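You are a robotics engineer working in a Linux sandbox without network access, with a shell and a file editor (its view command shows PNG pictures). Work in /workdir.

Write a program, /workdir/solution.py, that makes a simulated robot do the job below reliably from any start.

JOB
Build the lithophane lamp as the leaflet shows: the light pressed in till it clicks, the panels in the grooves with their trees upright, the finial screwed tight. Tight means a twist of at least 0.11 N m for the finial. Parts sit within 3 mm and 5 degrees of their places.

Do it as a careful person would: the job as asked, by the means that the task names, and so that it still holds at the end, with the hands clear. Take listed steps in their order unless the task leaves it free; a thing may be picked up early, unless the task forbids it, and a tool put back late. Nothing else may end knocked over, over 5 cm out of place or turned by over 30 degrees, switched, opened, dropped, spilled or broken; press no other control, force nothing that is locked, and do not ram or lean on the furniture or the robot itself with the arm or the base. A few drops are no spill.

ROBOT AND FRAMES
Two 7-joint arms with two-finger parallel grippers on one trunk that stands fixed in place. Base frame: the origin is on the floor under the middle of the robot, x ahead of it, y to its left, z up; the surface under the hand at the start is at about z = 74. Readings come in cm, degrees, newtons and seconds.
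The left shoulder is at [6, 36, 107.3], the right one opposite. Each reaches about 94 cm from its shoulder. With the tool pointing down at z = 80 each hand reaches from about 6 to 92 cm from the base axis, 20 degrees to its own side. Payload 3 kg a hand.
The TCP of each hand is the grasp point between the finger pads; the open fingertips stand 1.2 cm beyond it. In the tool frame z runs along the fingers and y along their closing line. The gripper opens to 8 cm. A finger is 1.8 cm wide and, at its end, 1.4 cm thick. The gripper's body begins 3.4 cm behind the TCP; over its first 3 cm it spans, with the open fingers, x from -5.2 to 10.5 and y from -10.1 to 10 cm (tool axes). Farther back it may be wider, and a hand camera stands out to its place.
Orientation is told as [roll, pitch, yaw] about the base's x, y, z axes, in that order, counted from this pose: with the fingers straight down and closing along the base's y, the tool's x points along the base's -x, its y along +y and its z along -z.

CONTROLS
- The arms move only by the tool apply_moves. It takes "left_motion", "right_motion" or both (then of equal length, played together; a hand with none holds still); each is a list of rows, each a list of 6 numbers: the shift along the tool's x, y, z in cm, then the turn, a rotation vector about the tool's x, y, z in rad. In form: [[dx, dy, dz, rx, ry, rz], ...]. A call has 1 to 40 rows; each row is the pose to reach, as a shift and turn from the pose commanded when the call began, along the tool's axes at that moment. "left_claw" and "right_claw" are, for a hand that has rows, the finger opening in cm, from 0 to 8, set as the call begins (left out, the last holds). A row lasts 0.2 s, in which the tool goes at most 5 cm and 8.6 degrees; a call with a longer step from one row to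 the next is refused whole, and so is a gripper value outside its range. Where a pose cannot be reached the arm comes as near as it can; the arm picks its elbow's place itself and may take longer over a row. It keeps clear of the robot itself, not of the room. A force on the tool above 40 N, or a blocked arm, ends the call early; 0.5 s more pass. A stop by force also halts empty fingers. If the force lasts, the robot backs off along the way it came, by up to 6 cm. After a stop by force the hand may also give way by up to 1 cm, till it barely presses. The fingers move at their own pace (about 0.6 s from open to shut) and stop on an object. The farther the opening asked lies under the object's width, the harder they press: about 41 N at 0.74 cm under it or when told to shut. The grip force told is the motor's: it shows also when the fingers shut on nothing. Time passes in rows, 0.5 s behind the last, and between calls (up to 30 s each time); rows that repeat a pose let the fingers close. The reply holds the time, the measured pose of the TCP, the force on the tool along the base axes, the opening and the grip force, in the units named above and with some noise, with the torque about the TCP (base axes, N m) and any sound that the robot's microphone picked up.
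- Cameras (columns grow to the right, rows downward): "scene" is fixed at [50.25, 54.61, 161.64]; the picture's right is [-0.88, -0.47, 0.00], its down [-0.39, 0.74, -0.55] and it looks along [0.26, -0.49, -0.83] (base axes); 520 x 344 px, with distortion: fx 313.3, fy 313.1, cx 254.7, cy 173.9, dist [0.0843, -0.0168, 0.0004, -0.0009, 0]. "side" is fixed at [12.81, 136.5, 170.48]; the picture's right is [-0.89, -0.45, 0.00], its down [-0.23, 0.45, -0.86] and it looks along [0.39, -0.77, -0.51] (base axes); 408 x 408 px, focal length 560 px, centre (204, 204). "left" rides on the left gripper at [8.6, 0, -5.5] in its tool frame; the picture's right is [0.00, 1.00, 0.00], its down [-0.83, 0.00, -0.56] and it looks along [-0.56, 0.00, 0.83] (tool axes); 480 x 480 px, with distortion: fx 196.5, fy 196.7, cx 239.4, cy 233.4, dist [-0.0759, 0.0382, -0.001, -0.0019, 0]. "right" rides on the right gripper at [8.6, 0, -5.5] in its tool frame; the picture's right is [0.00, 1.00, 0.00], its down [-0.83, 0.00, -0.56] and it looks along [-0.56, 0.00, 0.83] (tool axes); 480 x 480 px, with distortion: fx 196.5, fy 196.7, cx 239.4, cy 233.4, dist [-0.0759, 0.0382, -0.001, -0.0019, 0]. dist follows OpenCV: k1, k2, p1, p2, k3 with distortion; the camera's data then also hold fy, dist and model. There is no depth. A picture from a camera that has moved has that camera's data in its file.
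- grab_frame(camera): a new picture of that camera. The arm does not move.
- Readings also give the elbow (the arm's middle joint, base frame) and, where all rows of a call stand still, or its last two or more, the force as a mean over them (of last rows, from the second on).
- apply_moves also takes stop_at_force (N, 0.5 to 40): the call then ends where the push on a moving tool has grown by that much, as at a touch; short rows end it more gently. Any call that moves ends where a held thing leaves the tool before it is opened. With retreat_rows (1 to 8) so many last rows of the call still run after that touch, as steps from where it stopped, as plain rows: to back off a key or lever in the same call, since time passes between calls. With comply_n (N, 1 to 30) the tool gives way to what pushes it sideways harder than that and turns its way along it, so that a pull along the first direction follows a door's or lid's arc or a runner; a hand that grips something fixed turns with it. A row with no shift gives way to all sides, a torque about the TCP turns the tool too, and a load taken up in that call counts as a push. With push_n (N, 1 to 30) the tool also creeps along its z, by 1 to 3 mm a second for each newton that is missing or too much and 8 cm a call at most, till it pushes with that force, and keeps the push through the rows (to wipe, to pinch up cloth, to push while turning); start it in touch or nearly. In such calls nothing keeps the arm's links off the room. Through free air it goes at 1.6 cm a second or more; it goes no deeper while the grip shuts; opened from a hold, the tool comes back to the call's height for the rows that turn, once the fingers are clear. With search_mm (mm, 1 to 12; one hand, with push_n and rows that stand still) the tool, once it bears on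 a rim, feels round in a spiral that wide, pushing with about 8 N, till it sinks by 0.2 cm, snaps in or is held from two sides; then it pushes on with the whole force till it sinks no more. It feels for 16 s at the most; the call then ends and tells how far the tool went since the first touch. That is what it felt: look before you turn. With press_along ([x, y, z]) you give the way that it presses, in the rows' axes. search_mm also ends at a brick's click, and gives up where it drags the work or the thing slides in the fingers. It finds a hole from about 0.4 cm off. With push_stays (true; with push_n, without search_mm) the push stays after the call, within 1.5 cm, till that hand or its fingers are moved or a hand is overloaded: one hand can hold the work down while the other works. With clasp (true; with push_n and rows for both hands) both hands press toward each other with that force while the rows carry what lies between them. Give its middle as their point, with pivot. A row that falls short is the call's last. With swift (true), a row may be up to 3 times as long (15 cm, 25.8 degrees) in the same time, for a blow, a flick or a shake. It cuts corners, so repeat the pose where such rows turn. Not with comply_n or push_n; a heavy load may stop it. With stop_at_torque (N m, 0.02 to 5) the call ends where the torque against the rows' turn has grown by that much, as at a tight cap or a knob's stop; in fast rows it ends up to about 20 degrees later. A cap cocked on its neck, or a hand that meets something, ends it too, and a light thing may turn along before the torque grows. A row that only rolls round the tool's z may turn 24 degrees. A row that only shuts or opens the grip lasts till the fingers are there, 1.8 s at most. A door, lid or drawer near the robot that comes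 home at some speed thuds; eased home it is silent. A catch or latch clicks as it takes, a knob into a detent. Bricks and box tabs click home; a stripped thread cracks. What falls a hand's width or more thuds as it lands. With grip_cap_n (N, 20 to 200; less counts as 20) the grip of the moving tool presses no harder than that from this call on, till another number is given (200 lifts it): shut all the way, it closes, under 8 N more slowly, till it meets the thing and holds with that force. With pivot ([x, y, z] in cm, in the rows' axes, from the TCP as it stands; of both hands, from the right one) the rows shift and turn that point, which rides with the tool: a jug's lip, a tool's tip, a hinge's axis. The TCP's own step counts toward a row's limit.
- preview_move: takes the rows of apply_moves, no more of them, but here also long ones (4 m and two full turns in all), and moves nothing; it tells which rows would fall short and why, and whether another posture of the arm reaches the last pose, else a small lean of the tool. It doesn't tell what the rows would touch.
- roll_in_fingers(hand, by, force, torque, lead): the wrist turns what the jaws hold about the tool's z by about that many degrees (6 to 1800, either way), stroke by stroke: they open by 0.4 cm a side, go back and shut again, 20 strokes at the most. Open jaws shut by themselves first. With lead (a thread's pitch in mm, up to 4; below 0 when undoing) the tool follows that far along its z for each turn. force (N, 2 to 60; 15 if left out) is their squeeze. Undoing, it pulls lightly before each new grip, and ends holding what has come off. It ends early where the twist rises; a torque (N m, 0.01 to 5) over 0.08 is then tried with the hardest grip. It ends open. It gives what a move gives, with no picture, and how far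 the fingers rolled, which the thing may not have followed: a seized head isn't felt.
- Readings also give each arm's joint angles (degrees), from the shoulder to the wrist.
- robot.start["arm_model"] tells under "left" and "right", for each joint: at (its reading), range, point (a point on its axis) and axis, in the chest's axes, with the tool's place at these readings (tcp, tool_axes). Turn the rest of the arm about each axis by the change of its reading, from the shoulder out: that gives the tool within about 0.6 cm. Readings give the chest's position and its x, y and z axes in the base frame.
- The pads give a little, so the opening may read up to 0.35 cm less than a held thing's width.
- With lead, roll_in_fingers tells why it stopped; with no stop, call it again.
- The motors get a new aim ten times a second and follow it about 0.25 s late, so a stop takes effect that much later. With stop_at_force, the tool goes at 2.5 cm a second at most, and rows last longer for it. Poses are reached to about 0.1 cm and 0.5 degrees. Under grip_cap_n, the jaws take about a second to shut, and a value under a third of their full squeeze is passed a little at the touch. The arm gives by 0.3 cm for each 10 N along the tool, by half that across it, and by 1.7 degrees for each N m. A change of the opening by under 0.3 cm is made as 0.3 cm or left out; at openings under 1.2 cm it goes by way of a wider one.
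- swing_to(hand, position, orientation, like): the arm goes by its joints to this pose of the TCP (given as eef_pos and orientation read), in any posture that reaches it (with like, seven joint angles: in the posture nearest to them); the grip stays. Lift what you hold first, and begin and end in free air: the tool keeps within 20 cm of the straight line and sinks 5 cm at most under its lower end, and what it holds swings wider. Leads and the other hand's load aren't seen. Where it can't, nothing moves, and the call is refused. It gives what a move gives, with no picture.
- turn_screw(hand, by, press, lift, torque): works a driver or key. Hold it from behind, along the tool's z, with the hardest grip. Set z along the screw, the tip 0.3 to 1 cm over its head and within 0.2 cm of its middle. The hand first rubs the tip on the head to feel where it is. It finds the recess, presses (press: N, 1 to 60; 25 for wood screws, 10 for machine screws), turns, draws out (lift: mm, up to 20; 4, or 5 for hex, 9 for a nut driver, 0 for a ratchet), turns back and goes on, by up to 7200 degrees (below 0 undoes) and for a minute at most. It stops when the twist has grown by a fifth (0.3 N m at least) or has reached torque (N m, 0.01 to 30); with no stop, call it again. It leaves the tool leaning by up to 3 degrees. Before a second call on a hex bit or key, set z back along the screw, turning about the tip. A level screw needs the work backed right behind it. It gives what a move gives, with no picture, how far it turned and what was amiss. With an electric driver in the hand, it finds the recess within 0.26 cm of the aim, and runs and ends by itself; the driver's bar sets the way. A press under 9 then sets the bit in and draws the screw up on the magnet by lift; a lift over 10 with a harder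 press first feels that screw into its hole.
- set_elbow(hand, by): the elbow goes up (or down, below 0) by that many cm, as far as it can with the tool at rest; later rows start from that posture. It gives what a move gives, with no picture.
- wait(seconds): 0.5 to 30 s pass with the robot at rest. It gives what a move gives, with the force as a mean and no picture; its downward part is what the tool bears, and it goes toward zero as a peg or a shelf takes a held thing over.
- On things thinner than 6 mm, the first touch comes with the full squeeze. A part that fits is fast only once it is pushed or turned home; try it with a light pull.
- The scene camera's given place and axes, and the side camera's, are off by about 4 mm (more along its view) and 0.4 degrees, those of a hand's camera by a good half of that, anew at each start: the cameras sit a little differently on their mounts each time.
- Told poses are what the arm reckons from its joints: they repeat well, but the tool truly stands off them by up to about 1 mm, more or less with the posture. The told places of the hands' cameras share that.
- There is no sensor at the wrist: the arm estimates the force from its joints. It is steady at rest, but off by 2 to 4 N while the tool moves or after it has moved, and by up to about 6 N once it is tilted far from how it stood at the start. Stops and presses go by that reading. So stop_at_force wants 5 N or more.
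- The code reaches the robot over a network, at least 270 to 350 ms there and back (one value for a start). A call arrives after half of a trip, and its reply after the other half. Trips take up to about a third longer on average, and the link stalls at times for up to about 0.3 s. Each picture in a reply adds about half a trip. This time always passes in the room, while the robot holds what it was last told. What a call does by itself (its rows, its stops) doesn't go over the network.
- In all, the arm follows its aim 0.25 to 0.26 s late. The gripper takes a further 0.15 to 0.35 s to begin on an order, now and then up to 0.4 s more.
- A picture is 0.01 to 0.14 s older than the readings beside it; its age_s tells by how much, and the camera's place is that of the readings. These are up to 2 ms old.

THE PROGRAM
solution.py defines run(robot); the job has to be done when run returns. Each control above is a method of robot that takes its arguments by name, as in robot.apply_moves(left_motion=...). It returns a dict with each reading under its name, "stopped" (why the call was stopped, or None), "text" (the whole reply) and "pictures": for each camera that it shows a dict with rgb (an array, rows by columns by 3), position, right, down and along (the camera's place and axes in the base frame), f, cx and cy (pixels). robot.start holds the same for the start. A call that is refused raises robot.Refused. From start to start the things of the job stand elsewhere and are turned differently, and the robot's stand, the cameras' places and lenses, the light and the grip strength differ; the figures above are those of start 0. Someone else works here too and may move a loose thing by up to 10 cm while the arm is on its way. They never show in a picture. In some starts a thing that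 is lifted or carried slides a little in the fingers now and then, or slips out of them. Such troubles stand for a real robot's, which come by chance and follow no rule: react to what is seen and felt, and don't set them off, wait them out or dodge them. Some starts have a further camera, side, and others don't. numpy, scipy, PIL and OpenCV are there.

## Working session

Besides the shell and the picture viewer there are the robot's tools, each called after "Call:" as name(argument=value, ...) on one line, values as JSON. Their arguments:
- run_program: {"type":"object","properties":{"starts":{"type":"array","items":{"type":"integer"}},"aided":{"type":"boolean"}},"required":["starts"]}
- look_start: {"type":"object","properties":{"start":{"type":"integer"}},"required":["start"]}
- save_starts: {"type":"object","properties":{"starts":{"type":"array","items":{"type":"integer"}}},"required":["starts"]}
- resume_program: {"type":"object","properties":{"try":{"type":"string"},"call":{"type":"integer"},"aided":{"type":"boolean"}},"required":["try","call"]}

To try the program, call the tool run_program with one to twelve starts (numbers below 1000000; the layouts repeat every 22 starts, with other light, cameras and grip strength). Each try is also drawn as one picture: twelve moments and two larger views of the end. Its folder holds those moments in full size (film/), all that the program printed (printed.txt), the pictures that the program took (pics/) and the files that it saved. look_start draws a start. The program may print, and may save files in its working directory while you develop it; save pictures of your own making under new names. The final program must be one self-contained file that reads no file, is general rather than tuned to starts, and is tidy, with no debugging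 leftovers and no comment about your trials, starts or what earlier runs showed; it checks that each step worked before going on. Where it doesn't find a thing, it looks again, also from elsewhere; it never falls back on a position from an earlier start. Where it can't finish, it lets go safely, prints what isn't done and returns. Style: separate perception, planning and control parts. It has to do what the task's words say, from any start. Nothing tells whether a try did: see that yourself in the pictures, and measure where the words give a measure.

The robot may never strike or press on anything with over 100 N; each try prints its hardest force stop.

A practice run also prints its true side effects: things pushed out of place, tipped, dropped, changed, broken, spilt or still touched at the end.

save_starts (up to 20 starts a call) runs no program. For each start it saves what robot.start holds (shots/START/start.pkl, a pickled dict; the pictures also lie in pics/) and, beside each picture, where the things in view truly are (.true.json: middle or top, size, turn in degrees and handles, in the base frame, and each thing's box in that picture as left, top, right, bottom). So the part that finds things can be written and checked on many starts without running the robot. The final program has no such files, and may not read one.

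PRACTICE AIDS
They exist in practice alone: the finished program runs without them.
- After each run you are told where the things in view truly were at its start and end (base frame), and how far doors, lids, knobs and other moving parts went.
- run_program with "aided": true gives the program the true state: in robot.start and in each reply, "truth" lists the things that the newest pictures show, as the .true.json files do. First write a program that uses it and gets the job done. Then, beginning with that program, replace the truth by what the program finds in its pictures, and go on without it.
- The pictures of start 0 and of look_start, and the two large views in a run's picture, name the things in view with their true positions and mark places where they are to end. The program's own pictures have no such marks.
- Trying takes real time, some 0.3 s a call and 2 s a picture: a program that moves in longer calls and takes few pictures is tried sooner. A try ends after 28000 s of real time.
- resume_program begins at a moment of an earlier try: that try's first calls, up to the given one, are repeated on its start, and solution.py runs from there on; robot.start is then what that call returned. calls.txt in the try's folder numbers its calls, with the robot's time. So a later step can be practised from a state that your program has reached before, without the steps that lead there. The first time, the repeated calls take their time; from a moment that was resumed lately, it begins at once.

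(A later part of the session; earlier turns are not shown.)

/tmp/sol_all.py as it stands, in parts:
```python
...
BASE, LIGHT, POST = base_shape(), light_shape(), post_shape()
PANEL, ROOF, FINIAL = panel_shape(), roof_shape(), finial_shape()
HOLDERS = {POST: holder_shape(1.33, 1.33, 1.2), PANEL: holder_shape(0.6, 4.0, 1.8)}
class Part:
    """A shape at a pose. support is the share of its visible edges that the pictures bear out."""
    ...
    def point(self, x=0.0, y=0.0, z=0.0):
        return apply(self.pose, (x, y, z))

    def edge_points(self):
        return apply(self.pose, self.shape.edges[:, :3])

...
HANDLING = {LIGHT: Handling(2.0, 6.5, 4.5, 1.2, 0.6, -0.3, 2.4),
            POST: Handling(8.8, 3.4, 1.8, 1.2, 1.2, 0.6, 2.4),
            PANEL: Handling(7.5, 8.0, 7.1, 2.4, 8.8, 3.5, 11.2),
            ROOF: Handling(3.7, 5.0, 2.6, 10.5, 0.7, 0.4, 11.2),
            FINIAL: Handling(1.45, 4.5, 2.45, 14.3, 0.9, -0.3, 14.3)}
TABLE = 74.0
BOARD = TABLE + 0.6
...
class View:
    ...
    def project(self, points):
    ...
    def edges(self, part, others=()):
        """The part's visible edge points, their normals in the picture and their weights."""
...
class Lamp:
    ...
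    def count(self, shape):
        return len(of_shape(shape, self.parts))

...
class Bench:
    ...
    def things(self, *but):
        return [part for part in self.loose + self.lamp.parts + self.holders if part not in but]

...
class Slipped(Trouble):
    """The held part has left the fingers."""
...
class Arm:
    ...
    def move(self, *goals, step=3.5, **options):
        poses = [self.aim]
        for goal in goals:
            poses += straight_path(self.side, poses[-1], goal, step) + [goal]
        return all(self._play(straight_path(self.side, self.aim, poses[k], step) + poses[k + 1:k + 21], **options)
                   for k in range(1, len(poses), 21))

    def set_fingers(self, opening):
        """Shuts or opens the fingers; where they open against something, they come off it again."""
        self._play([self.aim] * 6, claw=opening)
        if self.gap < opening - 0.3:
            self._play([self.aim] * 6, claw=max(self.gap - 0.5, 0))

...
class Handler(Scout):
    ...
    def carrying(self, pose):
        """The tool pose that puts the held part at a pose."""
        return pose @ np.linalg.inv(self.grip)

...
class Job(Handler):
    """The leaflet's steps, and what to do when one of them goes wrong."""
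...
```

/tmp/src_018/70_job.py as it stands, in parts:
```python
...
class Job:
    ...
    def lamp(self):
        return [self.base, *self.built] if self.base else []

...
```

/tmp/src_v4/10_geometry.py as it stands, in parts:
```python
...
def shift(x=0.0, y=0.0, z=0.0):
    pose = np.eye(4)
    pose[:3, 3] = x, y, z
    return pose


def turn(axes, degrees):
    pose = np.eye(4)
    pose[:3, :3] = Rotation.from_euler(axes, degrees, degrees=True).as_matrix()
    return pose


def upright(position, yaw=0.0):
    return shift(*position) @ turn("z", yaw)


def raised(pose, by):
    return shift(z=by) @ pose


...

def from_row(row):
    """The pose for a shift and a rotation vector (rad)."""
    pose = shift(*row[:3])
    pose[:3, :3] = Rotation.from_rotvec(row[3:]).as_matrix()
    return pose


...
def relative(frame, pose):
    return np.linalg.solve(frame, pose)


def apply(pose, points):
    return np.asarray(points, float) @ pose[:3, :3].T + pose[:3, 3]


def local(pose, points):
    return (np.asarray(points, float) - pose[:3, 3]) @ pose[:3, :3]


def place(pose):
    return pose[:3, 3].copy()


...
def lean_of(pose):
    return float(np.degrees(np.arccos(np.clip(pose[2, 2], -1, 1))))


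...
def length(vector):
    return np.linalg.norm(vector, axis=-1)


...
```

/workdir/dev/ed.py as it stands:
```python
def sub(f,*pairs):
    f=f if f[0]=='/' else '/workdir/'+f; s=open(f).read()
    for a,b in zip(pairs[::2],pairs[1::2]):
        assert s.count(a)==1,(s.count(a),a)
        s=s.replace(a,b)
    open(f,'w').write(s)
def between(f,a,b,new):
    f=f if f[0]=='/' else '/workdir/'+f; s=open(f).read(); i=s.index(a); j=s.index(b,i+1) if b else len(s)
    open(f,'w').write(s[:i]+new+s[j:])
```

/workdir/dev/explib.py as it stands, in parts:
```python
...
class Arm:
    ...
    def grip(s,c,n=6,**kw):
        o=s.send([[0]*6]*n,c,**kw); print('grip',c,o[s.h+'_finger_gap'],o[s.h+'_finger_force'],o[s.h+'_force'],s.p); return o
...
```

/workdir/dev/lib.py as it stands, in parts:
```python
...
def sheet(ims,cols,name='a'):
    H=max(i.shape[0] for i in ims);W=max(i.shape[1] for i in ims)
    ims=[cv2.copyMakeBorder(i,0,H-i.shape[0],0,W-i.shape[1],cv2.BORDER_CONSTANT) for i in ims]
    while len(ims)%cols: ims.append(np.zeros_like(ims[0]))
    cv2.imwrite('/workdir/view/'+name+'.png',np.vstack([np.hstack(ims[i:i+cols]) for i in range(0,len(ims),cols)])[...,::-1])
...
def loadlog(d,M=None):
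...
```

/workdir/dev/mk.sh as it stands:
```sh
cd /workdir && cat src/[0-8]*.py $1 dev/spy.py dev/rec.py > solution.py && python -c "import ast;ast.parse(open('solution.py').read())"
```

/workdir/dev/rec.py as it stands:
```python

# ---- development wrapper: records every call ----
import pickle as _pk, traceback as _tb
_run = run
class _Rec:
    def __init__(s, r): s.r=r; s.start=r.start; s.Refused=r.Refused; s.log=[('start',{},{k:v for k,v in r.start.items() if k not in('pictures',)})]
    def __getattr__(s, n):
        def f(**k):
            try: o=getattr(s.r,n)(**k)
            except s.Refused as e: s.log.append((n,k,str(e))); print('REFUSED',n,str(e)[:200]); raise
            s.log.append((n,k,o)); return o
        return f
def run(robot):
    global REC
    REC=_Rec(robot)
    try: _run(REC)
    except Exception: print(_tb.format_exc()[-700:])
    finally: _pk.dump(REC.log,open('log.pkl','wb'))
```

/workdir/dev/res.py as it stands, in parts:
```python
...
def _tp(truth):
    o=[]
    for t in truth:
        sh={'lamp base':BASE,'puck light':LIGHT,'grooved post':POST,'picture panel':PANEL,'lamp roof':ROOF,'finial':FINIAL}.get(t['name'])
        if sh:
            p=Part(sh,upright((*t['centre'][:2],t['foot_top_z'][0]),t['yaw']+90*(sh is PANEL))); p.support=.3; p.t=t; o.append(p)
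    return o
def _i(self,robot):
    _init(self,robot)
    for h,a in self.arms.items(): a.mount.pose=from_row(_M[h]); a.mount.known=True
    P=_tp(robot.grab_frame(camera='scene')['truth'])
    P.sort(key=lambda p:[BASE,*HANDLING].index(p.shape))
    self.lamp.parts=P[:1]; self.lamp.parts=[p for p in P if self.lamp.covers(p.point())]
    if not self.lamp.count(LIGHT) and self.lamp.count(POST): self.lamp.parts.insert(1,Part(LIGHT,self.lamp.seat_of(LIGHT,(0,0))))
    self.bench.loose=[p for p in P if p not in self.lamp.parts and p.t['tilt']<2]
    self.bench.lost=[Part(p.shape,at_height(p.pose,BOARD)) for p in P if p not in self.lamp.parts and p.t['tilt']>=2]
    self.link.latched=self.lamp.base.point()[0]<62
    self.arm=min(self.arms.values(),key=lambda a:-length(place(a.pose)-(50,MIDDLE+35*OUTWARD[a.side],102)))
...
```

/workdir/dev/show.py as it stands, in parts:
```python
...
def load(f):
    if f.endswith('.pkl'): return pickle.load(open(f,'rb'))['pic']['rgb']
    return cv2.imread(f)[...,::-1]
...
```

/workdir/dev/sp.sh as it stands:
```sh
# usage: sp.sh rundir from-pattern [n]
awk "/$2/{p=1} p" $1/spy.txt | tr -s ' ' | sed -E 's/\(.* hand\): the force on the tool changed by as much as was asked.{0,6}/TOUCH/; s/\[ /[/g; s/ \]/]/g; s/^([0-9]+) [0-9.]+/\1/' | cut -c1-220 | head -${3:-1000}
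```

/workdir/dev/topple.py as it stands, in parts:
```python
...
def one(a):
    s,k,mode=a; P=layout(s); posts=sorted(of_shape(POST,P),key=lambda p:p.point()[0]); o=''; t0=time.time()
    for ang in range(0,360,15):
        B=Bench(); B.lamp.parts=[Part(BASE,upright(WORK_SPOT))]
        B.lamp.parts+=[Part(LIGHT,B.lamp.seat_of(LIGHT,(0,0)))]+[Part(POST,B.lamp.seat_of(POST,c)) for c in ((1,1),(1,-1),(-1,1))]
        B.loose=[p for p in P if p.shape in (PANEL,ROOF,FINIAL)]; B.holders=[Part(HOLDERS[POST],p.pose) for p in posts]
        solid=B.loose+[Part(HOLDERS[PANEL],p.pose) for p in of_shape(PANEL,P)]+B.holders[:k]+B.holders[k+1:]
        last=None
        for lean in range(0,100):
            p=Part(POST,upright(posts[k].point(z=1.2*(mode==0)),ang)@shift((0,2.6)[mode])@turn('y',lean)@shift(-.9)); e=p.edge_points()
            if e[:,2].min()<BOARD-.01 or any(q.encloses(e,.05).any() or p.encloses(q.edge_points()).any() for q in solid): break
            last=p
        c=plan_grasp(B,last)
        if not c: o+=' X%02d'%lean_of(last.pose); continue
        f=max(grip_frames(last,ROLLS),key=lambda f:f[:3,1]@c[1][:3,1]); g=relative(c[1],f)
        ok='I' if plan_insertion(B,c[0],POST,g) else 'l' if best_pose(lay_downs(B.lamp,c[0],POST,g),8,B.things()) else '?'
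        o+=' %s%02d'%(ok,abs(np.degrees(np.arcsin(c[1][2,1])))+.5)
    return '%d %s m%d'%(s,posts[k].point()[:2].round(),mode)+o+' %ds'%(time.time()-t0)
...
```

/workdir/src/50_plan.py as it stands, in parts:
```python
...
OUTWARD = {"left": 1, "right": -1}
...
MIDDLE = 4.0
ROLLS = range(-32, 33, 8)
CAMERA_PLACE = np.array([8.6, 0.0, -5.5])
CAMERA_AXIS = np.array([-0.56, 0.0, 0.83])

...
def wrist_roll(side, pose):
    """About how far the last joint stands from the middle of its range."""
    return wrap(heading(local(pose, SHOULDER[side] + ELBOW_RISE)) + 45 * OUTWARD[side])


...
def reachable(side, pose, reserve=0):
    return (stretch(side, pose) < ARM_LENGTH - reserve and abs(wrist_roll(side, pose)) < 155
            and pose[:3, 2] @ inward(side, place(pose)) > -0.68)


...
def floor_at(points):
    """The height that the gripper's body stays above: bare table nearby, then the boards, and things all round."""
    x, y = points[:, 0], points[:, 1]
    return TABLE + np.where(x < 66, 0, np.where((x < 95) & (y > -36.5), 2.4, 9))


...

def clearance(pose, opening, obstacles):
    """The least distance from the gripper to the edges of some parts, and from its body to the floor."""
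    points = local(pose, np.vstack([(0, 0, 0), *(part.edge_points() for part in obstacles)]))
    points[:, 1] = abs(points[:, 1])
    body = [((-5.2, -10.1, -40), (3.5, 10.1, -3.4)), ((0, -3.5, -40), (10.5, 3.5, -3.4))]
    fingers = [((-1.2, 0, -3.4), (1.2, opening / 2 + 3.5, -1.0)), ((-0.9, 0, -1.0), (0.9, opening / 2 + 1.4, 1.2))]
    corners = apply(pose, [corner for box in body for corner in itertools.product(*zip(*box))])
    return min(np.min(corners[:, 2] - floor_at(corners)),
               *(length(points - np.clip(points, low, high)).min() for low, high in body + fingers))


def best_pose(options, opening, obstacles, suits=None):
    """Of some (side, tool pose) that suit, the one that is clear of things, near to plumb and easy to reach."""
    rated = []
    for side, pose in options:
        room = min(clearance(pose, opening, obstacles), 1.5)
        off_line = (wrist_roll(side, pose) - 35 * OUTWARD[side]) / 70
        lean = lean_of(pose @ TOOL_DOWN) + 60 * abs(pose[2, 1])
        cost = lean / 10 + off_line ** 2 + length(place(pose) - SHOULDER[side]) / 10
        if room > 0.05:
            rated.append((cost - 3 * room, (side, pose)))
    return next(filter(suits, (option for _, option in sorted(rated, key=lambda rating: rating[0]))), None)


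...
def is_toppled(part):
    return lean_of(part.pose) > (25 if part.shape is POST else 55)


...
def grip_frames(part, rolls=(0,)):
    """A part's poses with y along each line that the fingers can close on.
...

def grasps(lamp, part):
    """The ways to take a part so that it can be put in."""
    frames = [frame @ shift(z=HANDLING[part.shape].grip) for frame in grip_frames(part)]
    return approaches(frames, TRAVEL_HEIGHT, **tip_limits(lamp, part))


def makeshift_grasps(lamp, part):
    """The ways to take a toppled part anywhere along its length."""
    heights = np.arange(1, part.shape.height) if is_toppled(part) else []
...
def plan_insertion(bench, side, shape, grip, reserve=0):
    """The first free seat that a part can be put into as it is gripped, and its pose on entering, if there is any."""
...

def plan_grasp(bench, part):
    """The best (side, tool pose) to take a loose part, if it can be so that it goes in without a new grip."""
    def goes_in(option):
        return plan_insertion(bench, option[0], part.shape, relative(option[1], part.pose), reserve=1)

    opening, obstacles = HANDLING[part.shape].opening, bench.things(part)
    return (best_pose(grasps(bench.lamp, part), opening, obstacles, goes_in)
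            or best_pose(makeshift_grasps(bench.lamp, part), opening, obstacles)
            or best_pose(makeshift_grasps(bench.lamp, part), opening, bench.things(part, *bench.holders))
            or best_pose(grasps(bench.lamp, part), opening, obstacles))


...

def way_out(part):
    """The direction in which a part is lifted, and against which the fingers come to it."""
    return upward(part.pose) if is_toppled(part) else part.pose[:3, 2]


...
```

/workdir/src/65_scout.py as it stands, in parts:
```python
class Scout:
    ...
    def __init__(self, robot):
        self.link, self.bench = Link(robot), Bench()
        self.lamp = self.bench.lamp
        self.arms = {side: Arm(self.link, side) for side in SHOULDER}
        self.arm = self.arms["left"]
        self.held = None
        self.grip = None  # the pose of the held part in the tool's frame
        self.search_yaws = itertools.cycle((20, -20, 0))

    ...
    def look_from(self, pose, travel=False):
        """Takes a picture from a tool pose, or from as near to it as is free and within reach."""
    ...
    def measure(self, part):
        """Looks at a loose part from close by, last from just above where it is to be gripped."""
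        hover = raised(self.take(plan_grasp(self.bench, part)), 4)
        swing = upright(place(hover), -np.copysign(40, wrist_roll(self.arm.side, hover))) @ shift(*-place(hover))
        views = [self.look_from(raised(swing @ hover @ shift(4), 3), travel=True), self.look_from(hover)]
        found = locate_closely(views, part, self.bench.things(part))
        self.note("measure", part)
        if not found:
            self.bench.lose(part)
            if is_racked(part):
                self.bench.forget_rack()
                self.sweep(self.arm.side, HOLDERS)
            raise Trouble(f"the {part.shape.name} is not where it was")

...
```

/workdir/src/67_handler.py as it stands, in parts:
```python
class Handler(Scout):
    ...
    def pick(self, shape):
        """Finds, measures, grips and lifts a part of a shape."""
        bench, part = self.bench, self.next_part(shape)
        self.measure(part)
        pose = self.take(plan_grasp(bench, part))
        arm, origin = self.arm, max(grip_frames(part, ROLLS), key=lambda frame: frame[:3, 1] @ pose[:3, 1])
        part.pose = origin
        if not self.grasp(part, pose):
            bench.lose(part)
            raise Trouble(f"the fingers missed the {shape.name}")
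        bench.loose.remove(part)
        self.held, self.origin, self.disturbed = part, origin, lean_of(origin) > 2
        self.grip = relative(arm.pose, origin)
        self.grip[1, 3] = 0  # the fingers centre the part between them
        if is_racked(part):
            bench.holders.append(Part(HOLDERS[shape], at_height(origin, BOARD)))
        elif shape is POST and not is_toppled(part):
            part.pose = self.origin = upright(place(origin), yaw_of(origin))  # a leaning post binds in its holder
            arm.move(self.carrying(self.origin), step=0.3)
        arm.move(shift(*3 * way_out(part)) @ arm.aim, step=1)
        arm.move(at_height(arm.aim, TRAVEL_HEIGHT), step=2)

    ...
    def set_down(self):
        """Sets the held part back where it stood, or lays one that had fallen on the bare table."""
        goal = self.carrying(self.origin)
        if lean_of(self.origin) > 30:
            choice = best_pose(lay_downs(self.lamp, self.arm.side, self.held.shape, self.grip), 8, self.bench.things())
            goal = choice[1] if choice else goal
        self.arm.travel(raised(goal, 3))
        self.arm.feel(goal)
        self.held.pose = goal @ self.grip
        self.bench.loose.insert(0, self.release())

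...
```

View /workdir/view/a.png

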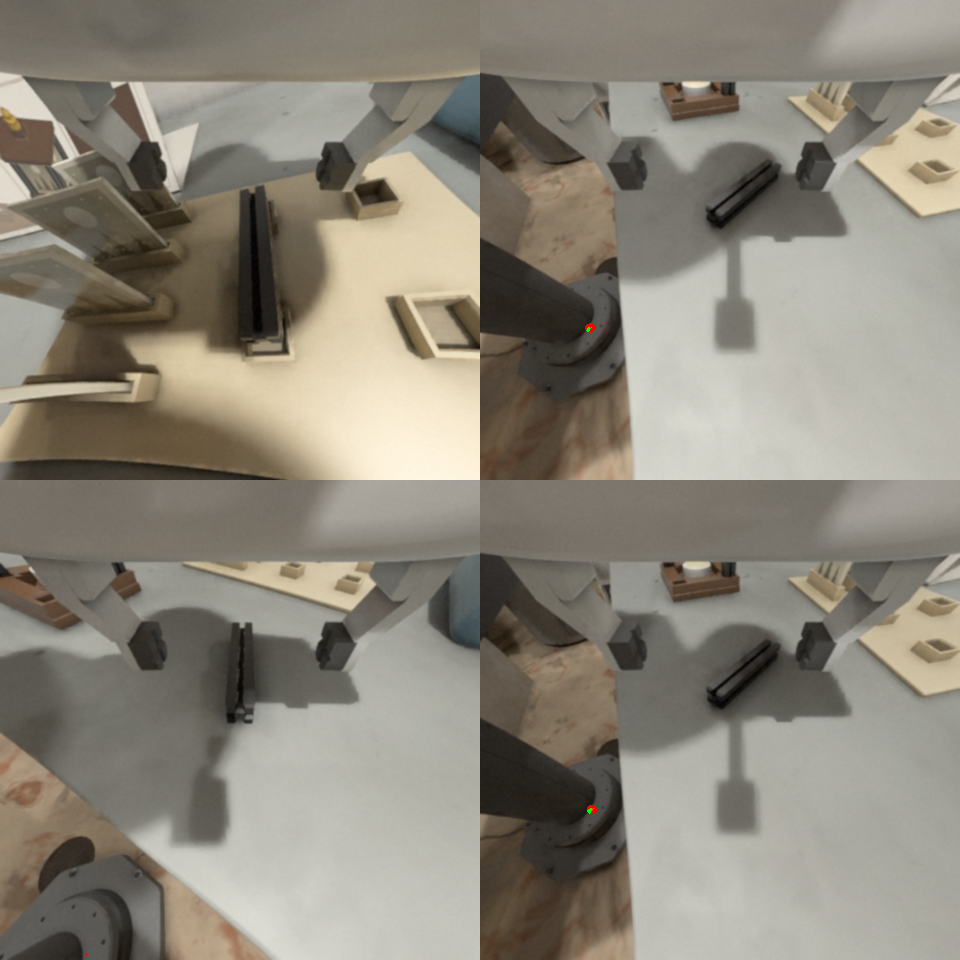

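```bash
cd /workdir; cat > /tmp/e.py <<'E'
exec(open('/workdir/dev/ed.py').read())
between('src/50_plan.py','def plan_grasp(','def way_out(','''def plan_ready_grasp(bench, part):
    """The best (side, tool pose) to take a loose part so that it goes in without a new grip."""
    def goes_in(option):
        return plan_insertion(bench, option[0], part.shape, relative(option[1], part.pose), reserve=1)

    return best_pose(grasps(bench.lamp, part), HANDLING[part.shape].opening, bench.things(part), goes_in)


def lay_downs(side, shape, grip):
    """The ways to lay a held post or panel on the bare table."""
    height = TABLE + shape.edges[:, 0].max()
    for yaw, tip in itertools.product(range(0, 360, 30), (-90, 90)):
        middle = upright((54, MIDDLE + 25 * OUTWARD[side], height), yaw) @ turn("y", tip)
        pose = middle @ shift(z=-shape.height / 2) @ np.linalg.inv(grip)
        if pose[2, 2] < -0.6 and reachable(side, pose) and headroom(pose) > 0.3:
            yield side, pose


def plan_lay_down(bench, side, shape, grip):
    """The best (side, tool pose) to lay a held part down so that the next grip will do, even if it turns a little."""
    def will_do(option):
        return all(plan_ready_grasp(bench, Part(shape, swivelled(option[1], yaw) @ grip)) for yaw in (-10, 10))

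    return best_pose(lay_downs(side, shape, grip), 8, bench.things(), will_do)


def plan_grasp(bench, part):
    """The best (side, tool pose) to take a loose part, if need be only to set it down for a new grip."""
    def can_lay_down(option):
        return any(lay_downs(option[0], part.shape, relative(option[1], as_gripped(part, option[1]))))

    opening, obstacles = HANDLING[part.shape].opening, bench.things(part)
    return (plan_ready_grasp(bench, part)
            or best_pose(makeshift_grasps(bench.lamp, part), opening, obstacles, can_lay_down)
            or best_pose(makeshift_grasps(bench.lamp, part), opening, bench.things(part, *bench.holders), can_lay_down)
            or best_pose(grasps(bench.lamp, part), opening, obstacles))


''')
between('src/50_plan.py','def clearance(','def best_pose(','''def headroom(pose):
    """The least distance from the gripper's body to the floor."""
    corners = apply(pose, [corner for box in GRIPPER_BODY for corner in itertools.product(*zip(*box))])
    return np.min(corners[:, 2] - floor_at(corners))


def clearance(pose, opening, obstacles):
    """The least distance from the gripper to the edges of some parts, and from its body to the floor."""
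    points = local(pose, np.vstack([(0, 0, 0), *(part.edge_points() for part in obstacles)]))
    points[:, 1] = abs(points[:, 1])
    fingers = [((-1.2, 0, -3.4), (1.2, opening / 2 + 3.5, -1.0)), ((-0.9, 0, -1.0), (0.9, opening / 2 + 1.4, 1.2))]
    return min(headroom(pose), *(length(points - np.clip(points, *box)).min() for box in GRIPPER_BODY + fingers))


''')
sub('src/50_plan.py','ROLLS = range(-32, 33, 8)\n','''ROLLS = range(-32, 33, 8)
GRIPPER_BODY = [((-5.2, -10.1, -40), (3.5, 10.1, -3.4)), ((0, -3.5, -40), (10.5, 3.5, -3.4))]
''','def grasps(lamp, part):','''def as_gripped(part, pose):
    """A part's pose once the fingers have shut on it at a tool pose."""
    return max(grip_frames(part, ROLLS), key=lambda frame: frame[:3, 1] @ pose[:3, 1])


def grasps(lamp, part):''','relative(option[1], part.pose), reserve=1','relative(option[1], as_gripped(part, option[1])), reserve=1')
sub('src/10_geometry.py','def from_row(','''def swivelled(pose, yaw):
    return upright(place(pose), yaw) @ shift(*-place(pose)) @ pose


def from_row(''')
sub('src/65_scout.py','''        swing = upright(place(hover), -np.copysign(40, wrist_roll(self.arm.side, hover))) @ shift(*-place(hover))
        views = [self.look_from(raised(swing @ hover @ shift(4), 3), travel=True), self.look_from(hover)]''','''        aside = swivelled(hover, -np.copysign(40, wrist_roll(self.arm.side, hover))) @ shift(4)
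        views = [self.look_from(raised(aside, 3), travel=True), self.look_from(hover)]''')
sub('src/67_handler.py','''        arm, origin = self.arm, max(grip_frames(part, ROLLS), key=lambda frame: frame[:3, 1] @ pose[:3, 1])
        part.pose = origin
''','''        arm = self.arm
        origin = part.pose = as_gripped(part, pose)
''','''        if lean_of(self.origin) > 30:
            choice = best_pose(lay_downs(self.lamp, self.arm.side, self.held.shape, self.grip), 8, self.bench.things())
''','''        if is_toppled(Part(self.held.shape, self.origin)):
            choice = plan_lay_down(self.bench, self.arm.side, self.held.shape, self.grip)
''')
sub('src/67_handler.py','if is_toppled(Part(self.held.shape, self.origin)):','if lean_of(self.origin) > 25:')
sub('dev/topple.py',"best_pose(lay_downs(B.lamp,c[0],POST,g),8,B.things())","plan_lay_down(B,c[0],POST,g)")
sub('dev/res.py',"    P=_tp(robot.grab_frame(camera='scene')['truth'])\n","""    T=robot.grab_frame(camera='scene')['truth']; P=_tp(T)
    b=[upright((*t['centre'][:2],BOARD),t['yaw']) for t in T if t['name']=='lamp panel board'][0]
    H=[Part(HOLDERS[POST],b@shift(x,y)) for x in (2.05,10.0) for y in (-4.15,4.2)]
    self.bench.holders=[h for h in H if all(length(p.point()-h.point())>1 for p in P)]
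""")
E
python /tmp/e.py; python dev/res.py runs/042_start352012
```

```text
(no output)
```

Call:
resume_program(try="042_start352012", call=175, aided=true)

```text
start 352012: the program ran to its end; ended at 1073 s after 198 calls; force stops 0; side effects: none; picture: runs/044_start352012/film.png
truly, at the start (base frame, cm): lamp base middle [79.2, 11.3, 75.2], turned -90.0 degrees; grooved post middle [75.4, -18.2, 79.6], turned -95.0 degrees; picture panel middle [73.9, -7.5, 78.6], turned -95.0 degrees; grooved post middle [83.7, -18.9, 79.6], turned -95.0 degrees; picture panel middle [78.2, -7.9, 78.6], turned -95.0 degrees; grooved post middle [74.7, -26.1, 79.6], turned -95.0 degrees; picture panel middle [82.6, -8.2, 78.6], turned -95.0 degrees; grooved post middle [83.1, -26.8, 79.6], turned -95.0 degrees; picture panel middle [87.0, -8.6, 78.6], turned -95.0 degrees; lamp roof middle [78.1, 43.1, 76.9], turned -82.0 degrees; puck light middle [84.6, 28.8, 75.6], turned -82.0 degrees; finial middle [75.7, 27.6, 76.1], turned -82.0 degrees; lamp panel board middle [79.7, -16.5, 75.2], turned -95.0 degrees; lamp roof board middle [78.9, 37.1, 74.3], turned -82.0 degrees
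truly, at the end (base frame, cm): lamp base middle [55.9, 4.0, 75.2], turned -101.0 degrees; grooved post middle [52.8, 8.7, 80.2], turned -12.0 degrees; picture panel middle [56.8, 7.9, 80.4], turned -12.0 degrees; grooved post middle [51.2, 0.8, 80.2], turned -12.0 degrees; grooved post middle [60.7, 7.1, 80.2], turned -12.0 degrees; picture panel middle [52.0, 4.8, 80.4], turned -102.0 degrees; grooved post middle [59.0, -0.8, 80.2], turned -102.0 degrees; picture panel middle [55.1, 0.1, 80.4], turned -12.0 degrees; lamp roof middle [55.9, 4.0, 86.9], turned -102.0 degrees; puck light middle [55.9, 4.0, 76.2], turned -108.0 degrees; finial middle [55.9, 4.0, 89.9], turned -117.0 degrees; lamp roof board middle [78.9, 37.1, 74.3], turned -82.0 degrees; orange t-shirt middle [81.1, -47.2, 77.6], its own corners (two of the hem, then the upper outer ends) [[81.5, -55.1, 74.5], [80.7, -47.9, 74.5], [90.9, -42.3, 74.5], [73.4, -52.7, 74.5]], the middle of its top edge [83.3, -38.8, 74.9], 21% lying open; lamp panel board middle [79.7, -16.5, 75.2], turned -95.0 degrees; laundry bin middle [82.0, -47.5, 78.2], turned 0.0 degrees
put the posts in: the post has to be gripped anew
The lamp is built.
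```

```bash
cd /workdir; sh dev/sp.sh runs/044_start352012 pick 40
```

```text
1 pick post
1 look_for
9 post [78.24 -18.99 79.6] s0.03 err [-1.56 -0.49 2.9] yaw -3.2 lean 0.1/90
9 ## found post [79.75 -18.46 76.71] s0.19 err [-0.05 0.04 0.01] yaw -0.1 lean 89.9/90
13 ## measure post [79.74 -18.52 76.71] s0.28 err [-0.06 -0.02 0.01] yaw -0.1 lean 90.2/90
19 insert
22 ## trouble put the posts in the post has to be gripped anew
22 pick post
27 ## measure post [54.09 -21.11 75.05] s0.31 err [-0.01 -0.01 0.15] yaw -0.4 lean 89.6/90
33 insert
36 watch_held
37 post [51.92 -0. 83.59] s0.39 err [-0.08 -0.2 -0.01] yaw -0.9 lean 0.3/180
37 lamp [55.92 3.86 75.13] s0.33 err [-0.08 -0.14 -0.07] yaw -0.3 lean 0.2/0
38 ## aim post [51.86 -0.18 81.33] s0.00 err [-0.14 -0.18 -0.57] yaw -0.3 lean 0.2/180
39 watch_held
40 post [51.84 -0.15 80.16] s0.37 err [-0.06 -0.15 -0.04] yaw -0.5 lean 0.6/180
40 lamp [55.93 3.89 75.13] s0.33 err [-0.07 -0.11 -0.07] yaw -0.4 lean 0.3/0
40 ## sunk 1.168
41 inspect
46 lamp [55.9 3.99 75.19] s0.24 err [-0.1 -0.01 -0.01] yaw 0.1 lean 0.2/0
46 ## check post [51.81 -0.04 80.19] s0.29 err [-0.09 -0.04 -0.01] yaw -0.7 lean 0.1/180 0.062
46 pick panel
50 panel [73.8 -7.49 78.57] s0.32 err [-0.1 0.01 -0.03] yaw 0.0 lean 0.0/0
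50 ## measure panel [73.8 -7.49 78.57] s0.32 err [-0.1 0.01 -0.03] yaw 0.0 lean 0.0/0
55 insert
57 watch_held
58 panel [55.83 7.89 91.54] s0.41 err [-0.07 -0.11 0.04] yaw -0.1 lean 0.2/0
58 lamp [55.88 3.93 75.13] s0.31 err [-0.12 -0.07 -0.07] yaw 0.1 lean 0.2/0
59 ## aim panel [55.86 7.97 89.13] s0.00 err [-0.04 -0.03 -0.47] yaw 0.1 lean 0.2/0
61 watch_held
62 panel [55.83 7.95 83.12] s0.33 err [-0.07 -0.05 0.12] yaw 0.2 lean 0.3/0
62 lamp [55.86 3.92 75.21] s0.33 err [-0.14 -0.08 0.01] yaw 0.1 lean 0.2/0
62 ## sunk 6.011
63 inspect
67 lamp [55.9 3.97 75.21] s0.25 err [-0.1 -0.03 0.01] yaw 0.0 lean 0.2/0
67 ## check panel [55.88 8.02 80.39] s0.17 err [-0.02 0.02 -0.01] yaw -0.6 lean 0.1/0 0.032
67 pick panel
71 panel [78.17 -7.85 78.56] s0.30 err [-0.03 0.05 -0.04] yaw 0.1 lean 0.0/0
71 ## measure panel [78.17 -7.85 78.56] s0.30 err [-0.03 0.05 -0.04] yaw 0.1 lean 0.0/0
76 insert
```

```bash
cd /workdir; cat > /tmp/a.py <<'E'
exec(open('/workdir/dev/lib.py').read())
M=pickle.load(open('runs/042_start352012/mounts.pkl','rb'))
V,M,log=loadlog('runs/044_start352012',M); V={v.i:v for v in V}
for i,(n,k,o) in enumerate(log[:42]):
    if i>10 and n=='apply_moves': print(i,o['right_eef_pos'],o['right_orientation'],o['right_force'],o['right_finger_gap'],k.get('right_claw'))
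print([t for t in V[13].truth if t['name']=='grooved post' and t['tilt']>5])
print([t for t in V[27].truth if t['name']=='grooved post' and t['tilt']>5])
ims=[]
for i in (11,13,25,27,37,44):
    v=V[i]; t=[t for t in v.truth if t['name']=='grooved post' and t['tilt']>5][0]; c=v.project(np.array(t['centre'],float)).astype(int); r=100
    c=np.clip(c,r,480-r)
    ims.append(cv2.resize((255*(v.image[c[1]-r:c[1]+r,c[0]-r:c[0]+r]/255)**.55).astype(np.uint8),(500,500),interpolation=cv2.INTER_CUBIC)[::-1,::-1])
sheet(ims,3)
E
python /tmp/a.py
```

```text
12 [77.73, -18.52, 83.4] [16.3, -9.9, -8.0] [-0.4, -1.2, -0.4] 7.99 8
14 [77.67, -19.4, 80.27] [16.3, -9.3, -8.0] [0.3, -0.8, -0.4] 3.37 3.4
15 [77.68, -18.73, 78.15] [16.3, -9.3, -8.0] [0.4, -1.5, 0.3] 3.37 None
16 [77.73, -18.56, 77.44] [16.1, -9.5, -7.6] [1.2, -0.7, -0.2] 3.37 None
17 [77.73, -18.56, 77.47] [16.1, -9.5, -7.6] [1.1, -0.7, -0.2] 1.75 0
18 [77.66, -19.36, 80.27] [16.0, -9.5, -7.6] [-0.3, -0.2, 0.0] 1.75 None
19 [77.6, -19.4, 96.53] [16.0, -9.5, -7.6] [-0.2, -1.8, -0.6] 1.75 None
20 [52.02, -20.99, 78.66] [0.0, -10.2, 0.2] [-0.7, -0.4, -1.4] 1.75 None
21 [52.03, -20.9, 75.63] [0.0, -10.2, 0.2] [0.0, -0.7, -0.3] 1.75 None
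22 [52.03, -20.9, 75.64] [0.0, -10.2, 0.2] [-0.1, -0.8, 0.0] 3.44 3.4
23 [51.97, -20.99, 85.27] [0.0, -10.2, 0.2] [-1.5, -1.7, -2.5] 3.44 None
24 [55.39, -23.01, 85.22] [-0.1, 38.1, 40.0] [-0.2, 0.0, -1.6] 7.99 8
26 [57.81, -20.92, 79.77] [-0.3, 38.1, 0.0] [0.0, 0.6, -2.3] 7.99 8
28 [57.94, -21.16, 78.99] [0.2, 37.8, -0.2] [-1.1, -0.2, -0.8] 3.42 3.4
29 [57.87, -21.1, 76.73] [0.2, 37.8, -0.2] [1.0, -0.6, -1.6] 3.42 None
30 [57.97, -21.11, 75.97] [0.2, 37.8, -0.2] [-0.3, -0.1, -1.7] 3.42 None
31 [57.96, -21.1, 75.97] [-0.3, 37.4, -0.5] [0.2, -0.8, -0.6] 1.75 0
32 [57.87, -21.1, 78.93] [-0.3, 37.5, -0.5] [1.1, -0.1, -2.2] 1.75 None
33 [57.88, -21.17, 96.49] [-0.3, 37.4, -0.5] [1.0, -1.1, -1.9] 1.75 None
34 [52.34, -1.99, 96.52] [6.8, -49.9, 83.7] [0.7, -0.3, -1.2] 1.75 None
35 [51.94, -0.93, 96.54] [-0.1, -52.0, 89.5] [1.6, 0.2, 1.4] 1.75 None
36 [51.95, -0.9, 87.46] [-0.7, -52.3, 90.1] [-0.7, -1.5, 0.6] 1.75 None
38 [51.93, -1.01, 85.71] [-0.6, -52.3, 90.6] [1.0, 0.0, 0.2] 1.75 None
39 [51.9, -1.04, 84.05] [-0.7, -52.3, 90.6] [0.5, -1.2, 0.8] 1.75 None
41 [51.9, -1.03, 84.05] [-0.7, -52.3, 90.6] [0.4, -1.2, 0.7] 3.44 3.4
[{'name': 'grooved post', 'centre': [79.8, -18.5, 76.7], 'size': [1.8, 1.8, 10.0], 'yaw': -95.0, 'tilt': 90, 'foot_top_z': [75.8, 77.6]}]
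[{'name': 'grooved post', 'centre': [54.1, -21.1, 74.9], 'size': [1.8, 1.8, 10.0], 'yaw': -90.0, 'tilt': 90, 'foot_top_z': [74.0, 75.8]}]
```

View /workdir/view/a.png

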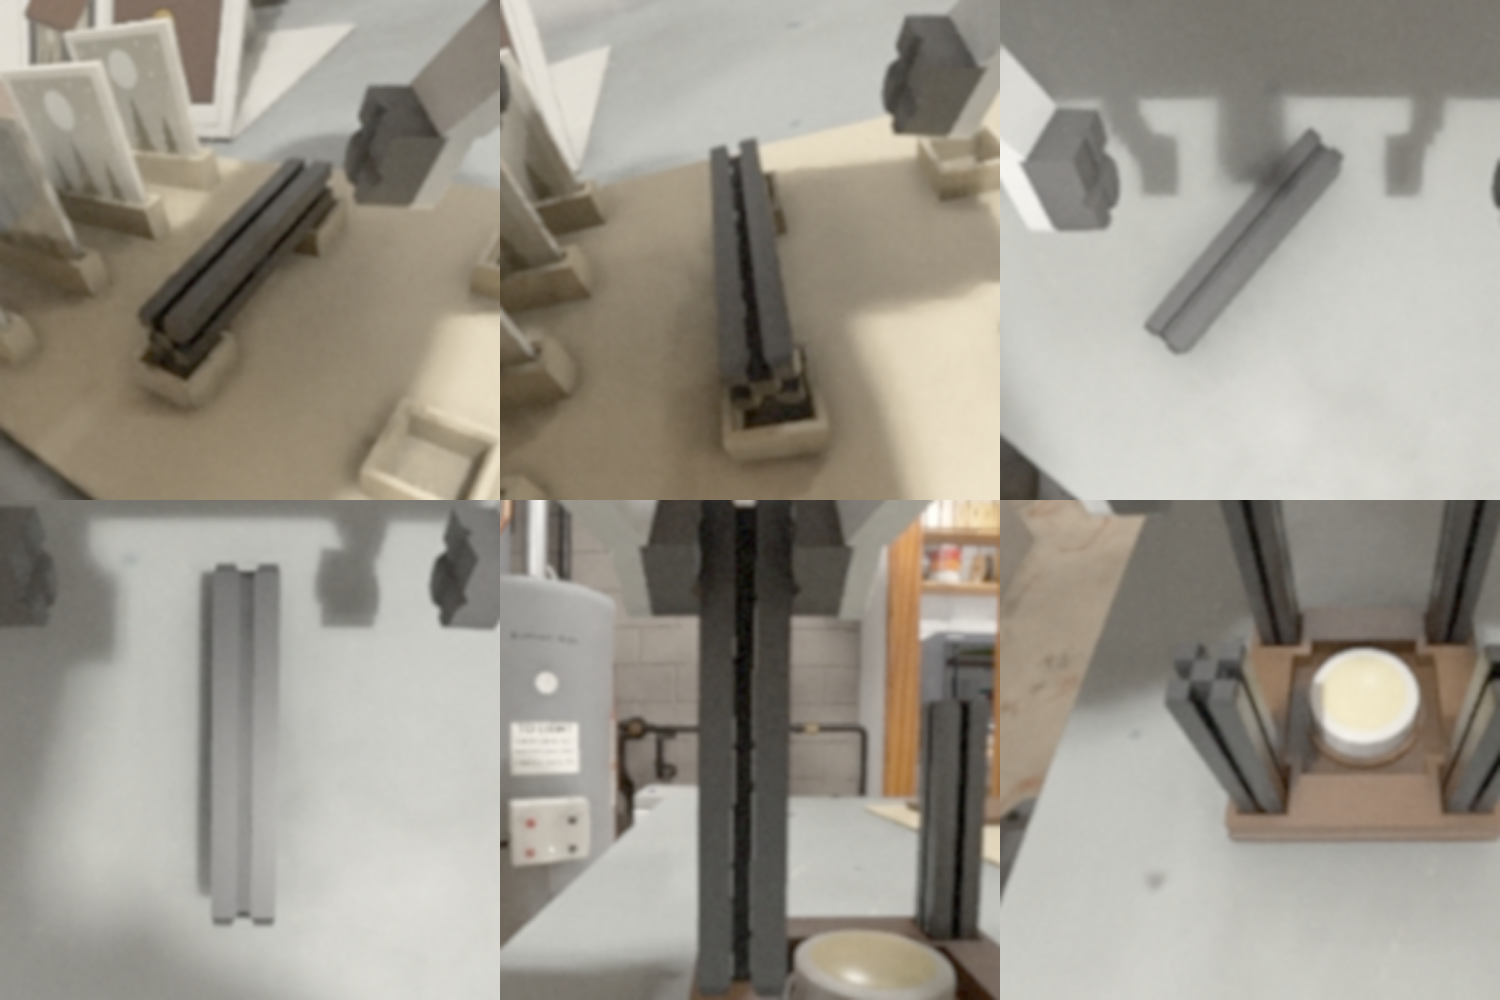

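```bash
cd /workdir; grep -h "left the tool\|has left" runs/0*/spy.txt | cut -c1-200; for d in $(grep -l slipped runs/0{31,32,33,39,41,42}*/printed.txt); do echo $d $(cat $d | tr '\n' ';'); done; ls runs/032_start113
```

```text
158 348.3   ! [84.87, -18.5, 86.44] [-0.1, -0.5, 0.3] 4 (right hand): the held thing left the tool; the commanded pose is now the  
282 619.8   ! [85.91, -7.7, 93.33] [-0.4, 0.5, 0.0] 5 (right hand): the held thing left the tool; the commanded pose is now the  
53 334.4   ! [76.54, -19.49, 86.51] [-1.3, 0.5, -1.0] 5 (right hand): the held thing left the tool; the commanded pose is now the  
76 174.5   ! [79.6, 11.45, 79.22] [0.0, -0.5, -0.7] 5 (left hand): the held thing left the tool; the commanded pose is now the   
225 539.3   ! [83.04, -10.56, 84.92] [-0.4, -0.2, 1.6] 5 (right hand): the held thing left the tool; the commanded pose is now the  
154 373.6   ! [82.95, -29.15, 86.44] [0.4, -2.1, 0.3] 5 (right hand): the held thing left the tool; the commanded pose is now the  
202 534.1   ! [82.94, -29.23, 86.36] [-0.2, 0.0, 0.6] 5 (right hand): the held thing left the tool; the commanded pose is now the  
runs/031_start18/printed.txt put the panels in: the part slipped out of the fingers;start the finial on its stud: the finial is not where it was;The lamp is built.;
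runs/031_start20/printed.txt put the light in: the light is not where it was;put the posts in: the part slipped out of the fingers;put the posts in: no hand can get at the post;put the posts in: the part slipped out of the fingers;The lamp is built.;
runs/032_start113/printed.txt put the posts in: the part slipped out of the fingers;The lamp is built.;
runs/039_start351/printed.txt put the posts in: the part slipped out of the fingers;The lamp is built.;
runs/041_start48019/printed.txt put the panels in: the panel is not where it was;put the roof on: the part slipped out of the fingers;The lamp is built.;
runs/042_start330010/printed.txt put the panels in: the part slipped out of the fingers;The lamp is built.;
runs/042_start352012/printed.txt put the posts in: the part slipped out of the fingers;put the posts in: no hand can get at the post;put the posts in: no hand can get at the post;put the posts in: no hand can get at the post;put the posts in: no hand can get at the post;put the posts in: no hand can get at the post;put the posts in: no hand can get at the post;put the posts in: no hand can get at the post;Not done: put the posts in; put the panels in; put the roof on; start the finial on its stud; screw the finial tight;
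runs/042_start396018/printed.txt put the light in: the part slipped out of the fingers;The lamp is built.;
calls.txt
film
film.png
pics
printed.txt
solution.py
```

```bash
cd /workdir; cat > dev/drop3.py <<'E'

_pick=Job.pick; _n={}; _at=[]; _rng=[]
def _p(self,shape):
    _pick(self,shape)
    if not _rng:
        _rng.append(np.random.default_rng(int(abs(self.link.robot.start['left_eef_pos'][0])*1000)+1))
        _rng.append({POST:_rng[0].choice(4,2,replace=False),PANEL:_rng[0].choice(4,1),LIGHT:[0],ROOF:[0],FINIAL:[0]})
    rng=_rng[0]; k=(shape,self.lamp.count(shape))
    if k[1] in _rng[1][shape] and k not in _at and lean_of(self.origin)<2:
        _at.append(k); s=.6 if shape is POST else .15
        self.arm.move(self.carrying(self.origin@shift(*rng.normal(0,s,2),rng.uniform(3,5 if shape in HOLDERS else 11))@turn('xy',rng.normal(0,2,2))))
        self.arm.set_fingers(HANDLING[shape].opening)
        raise Slipped('test drop')
Job.pick=_p
E
sh dev/mk.sh dev/drop3.py
```

```text
(no output)
```

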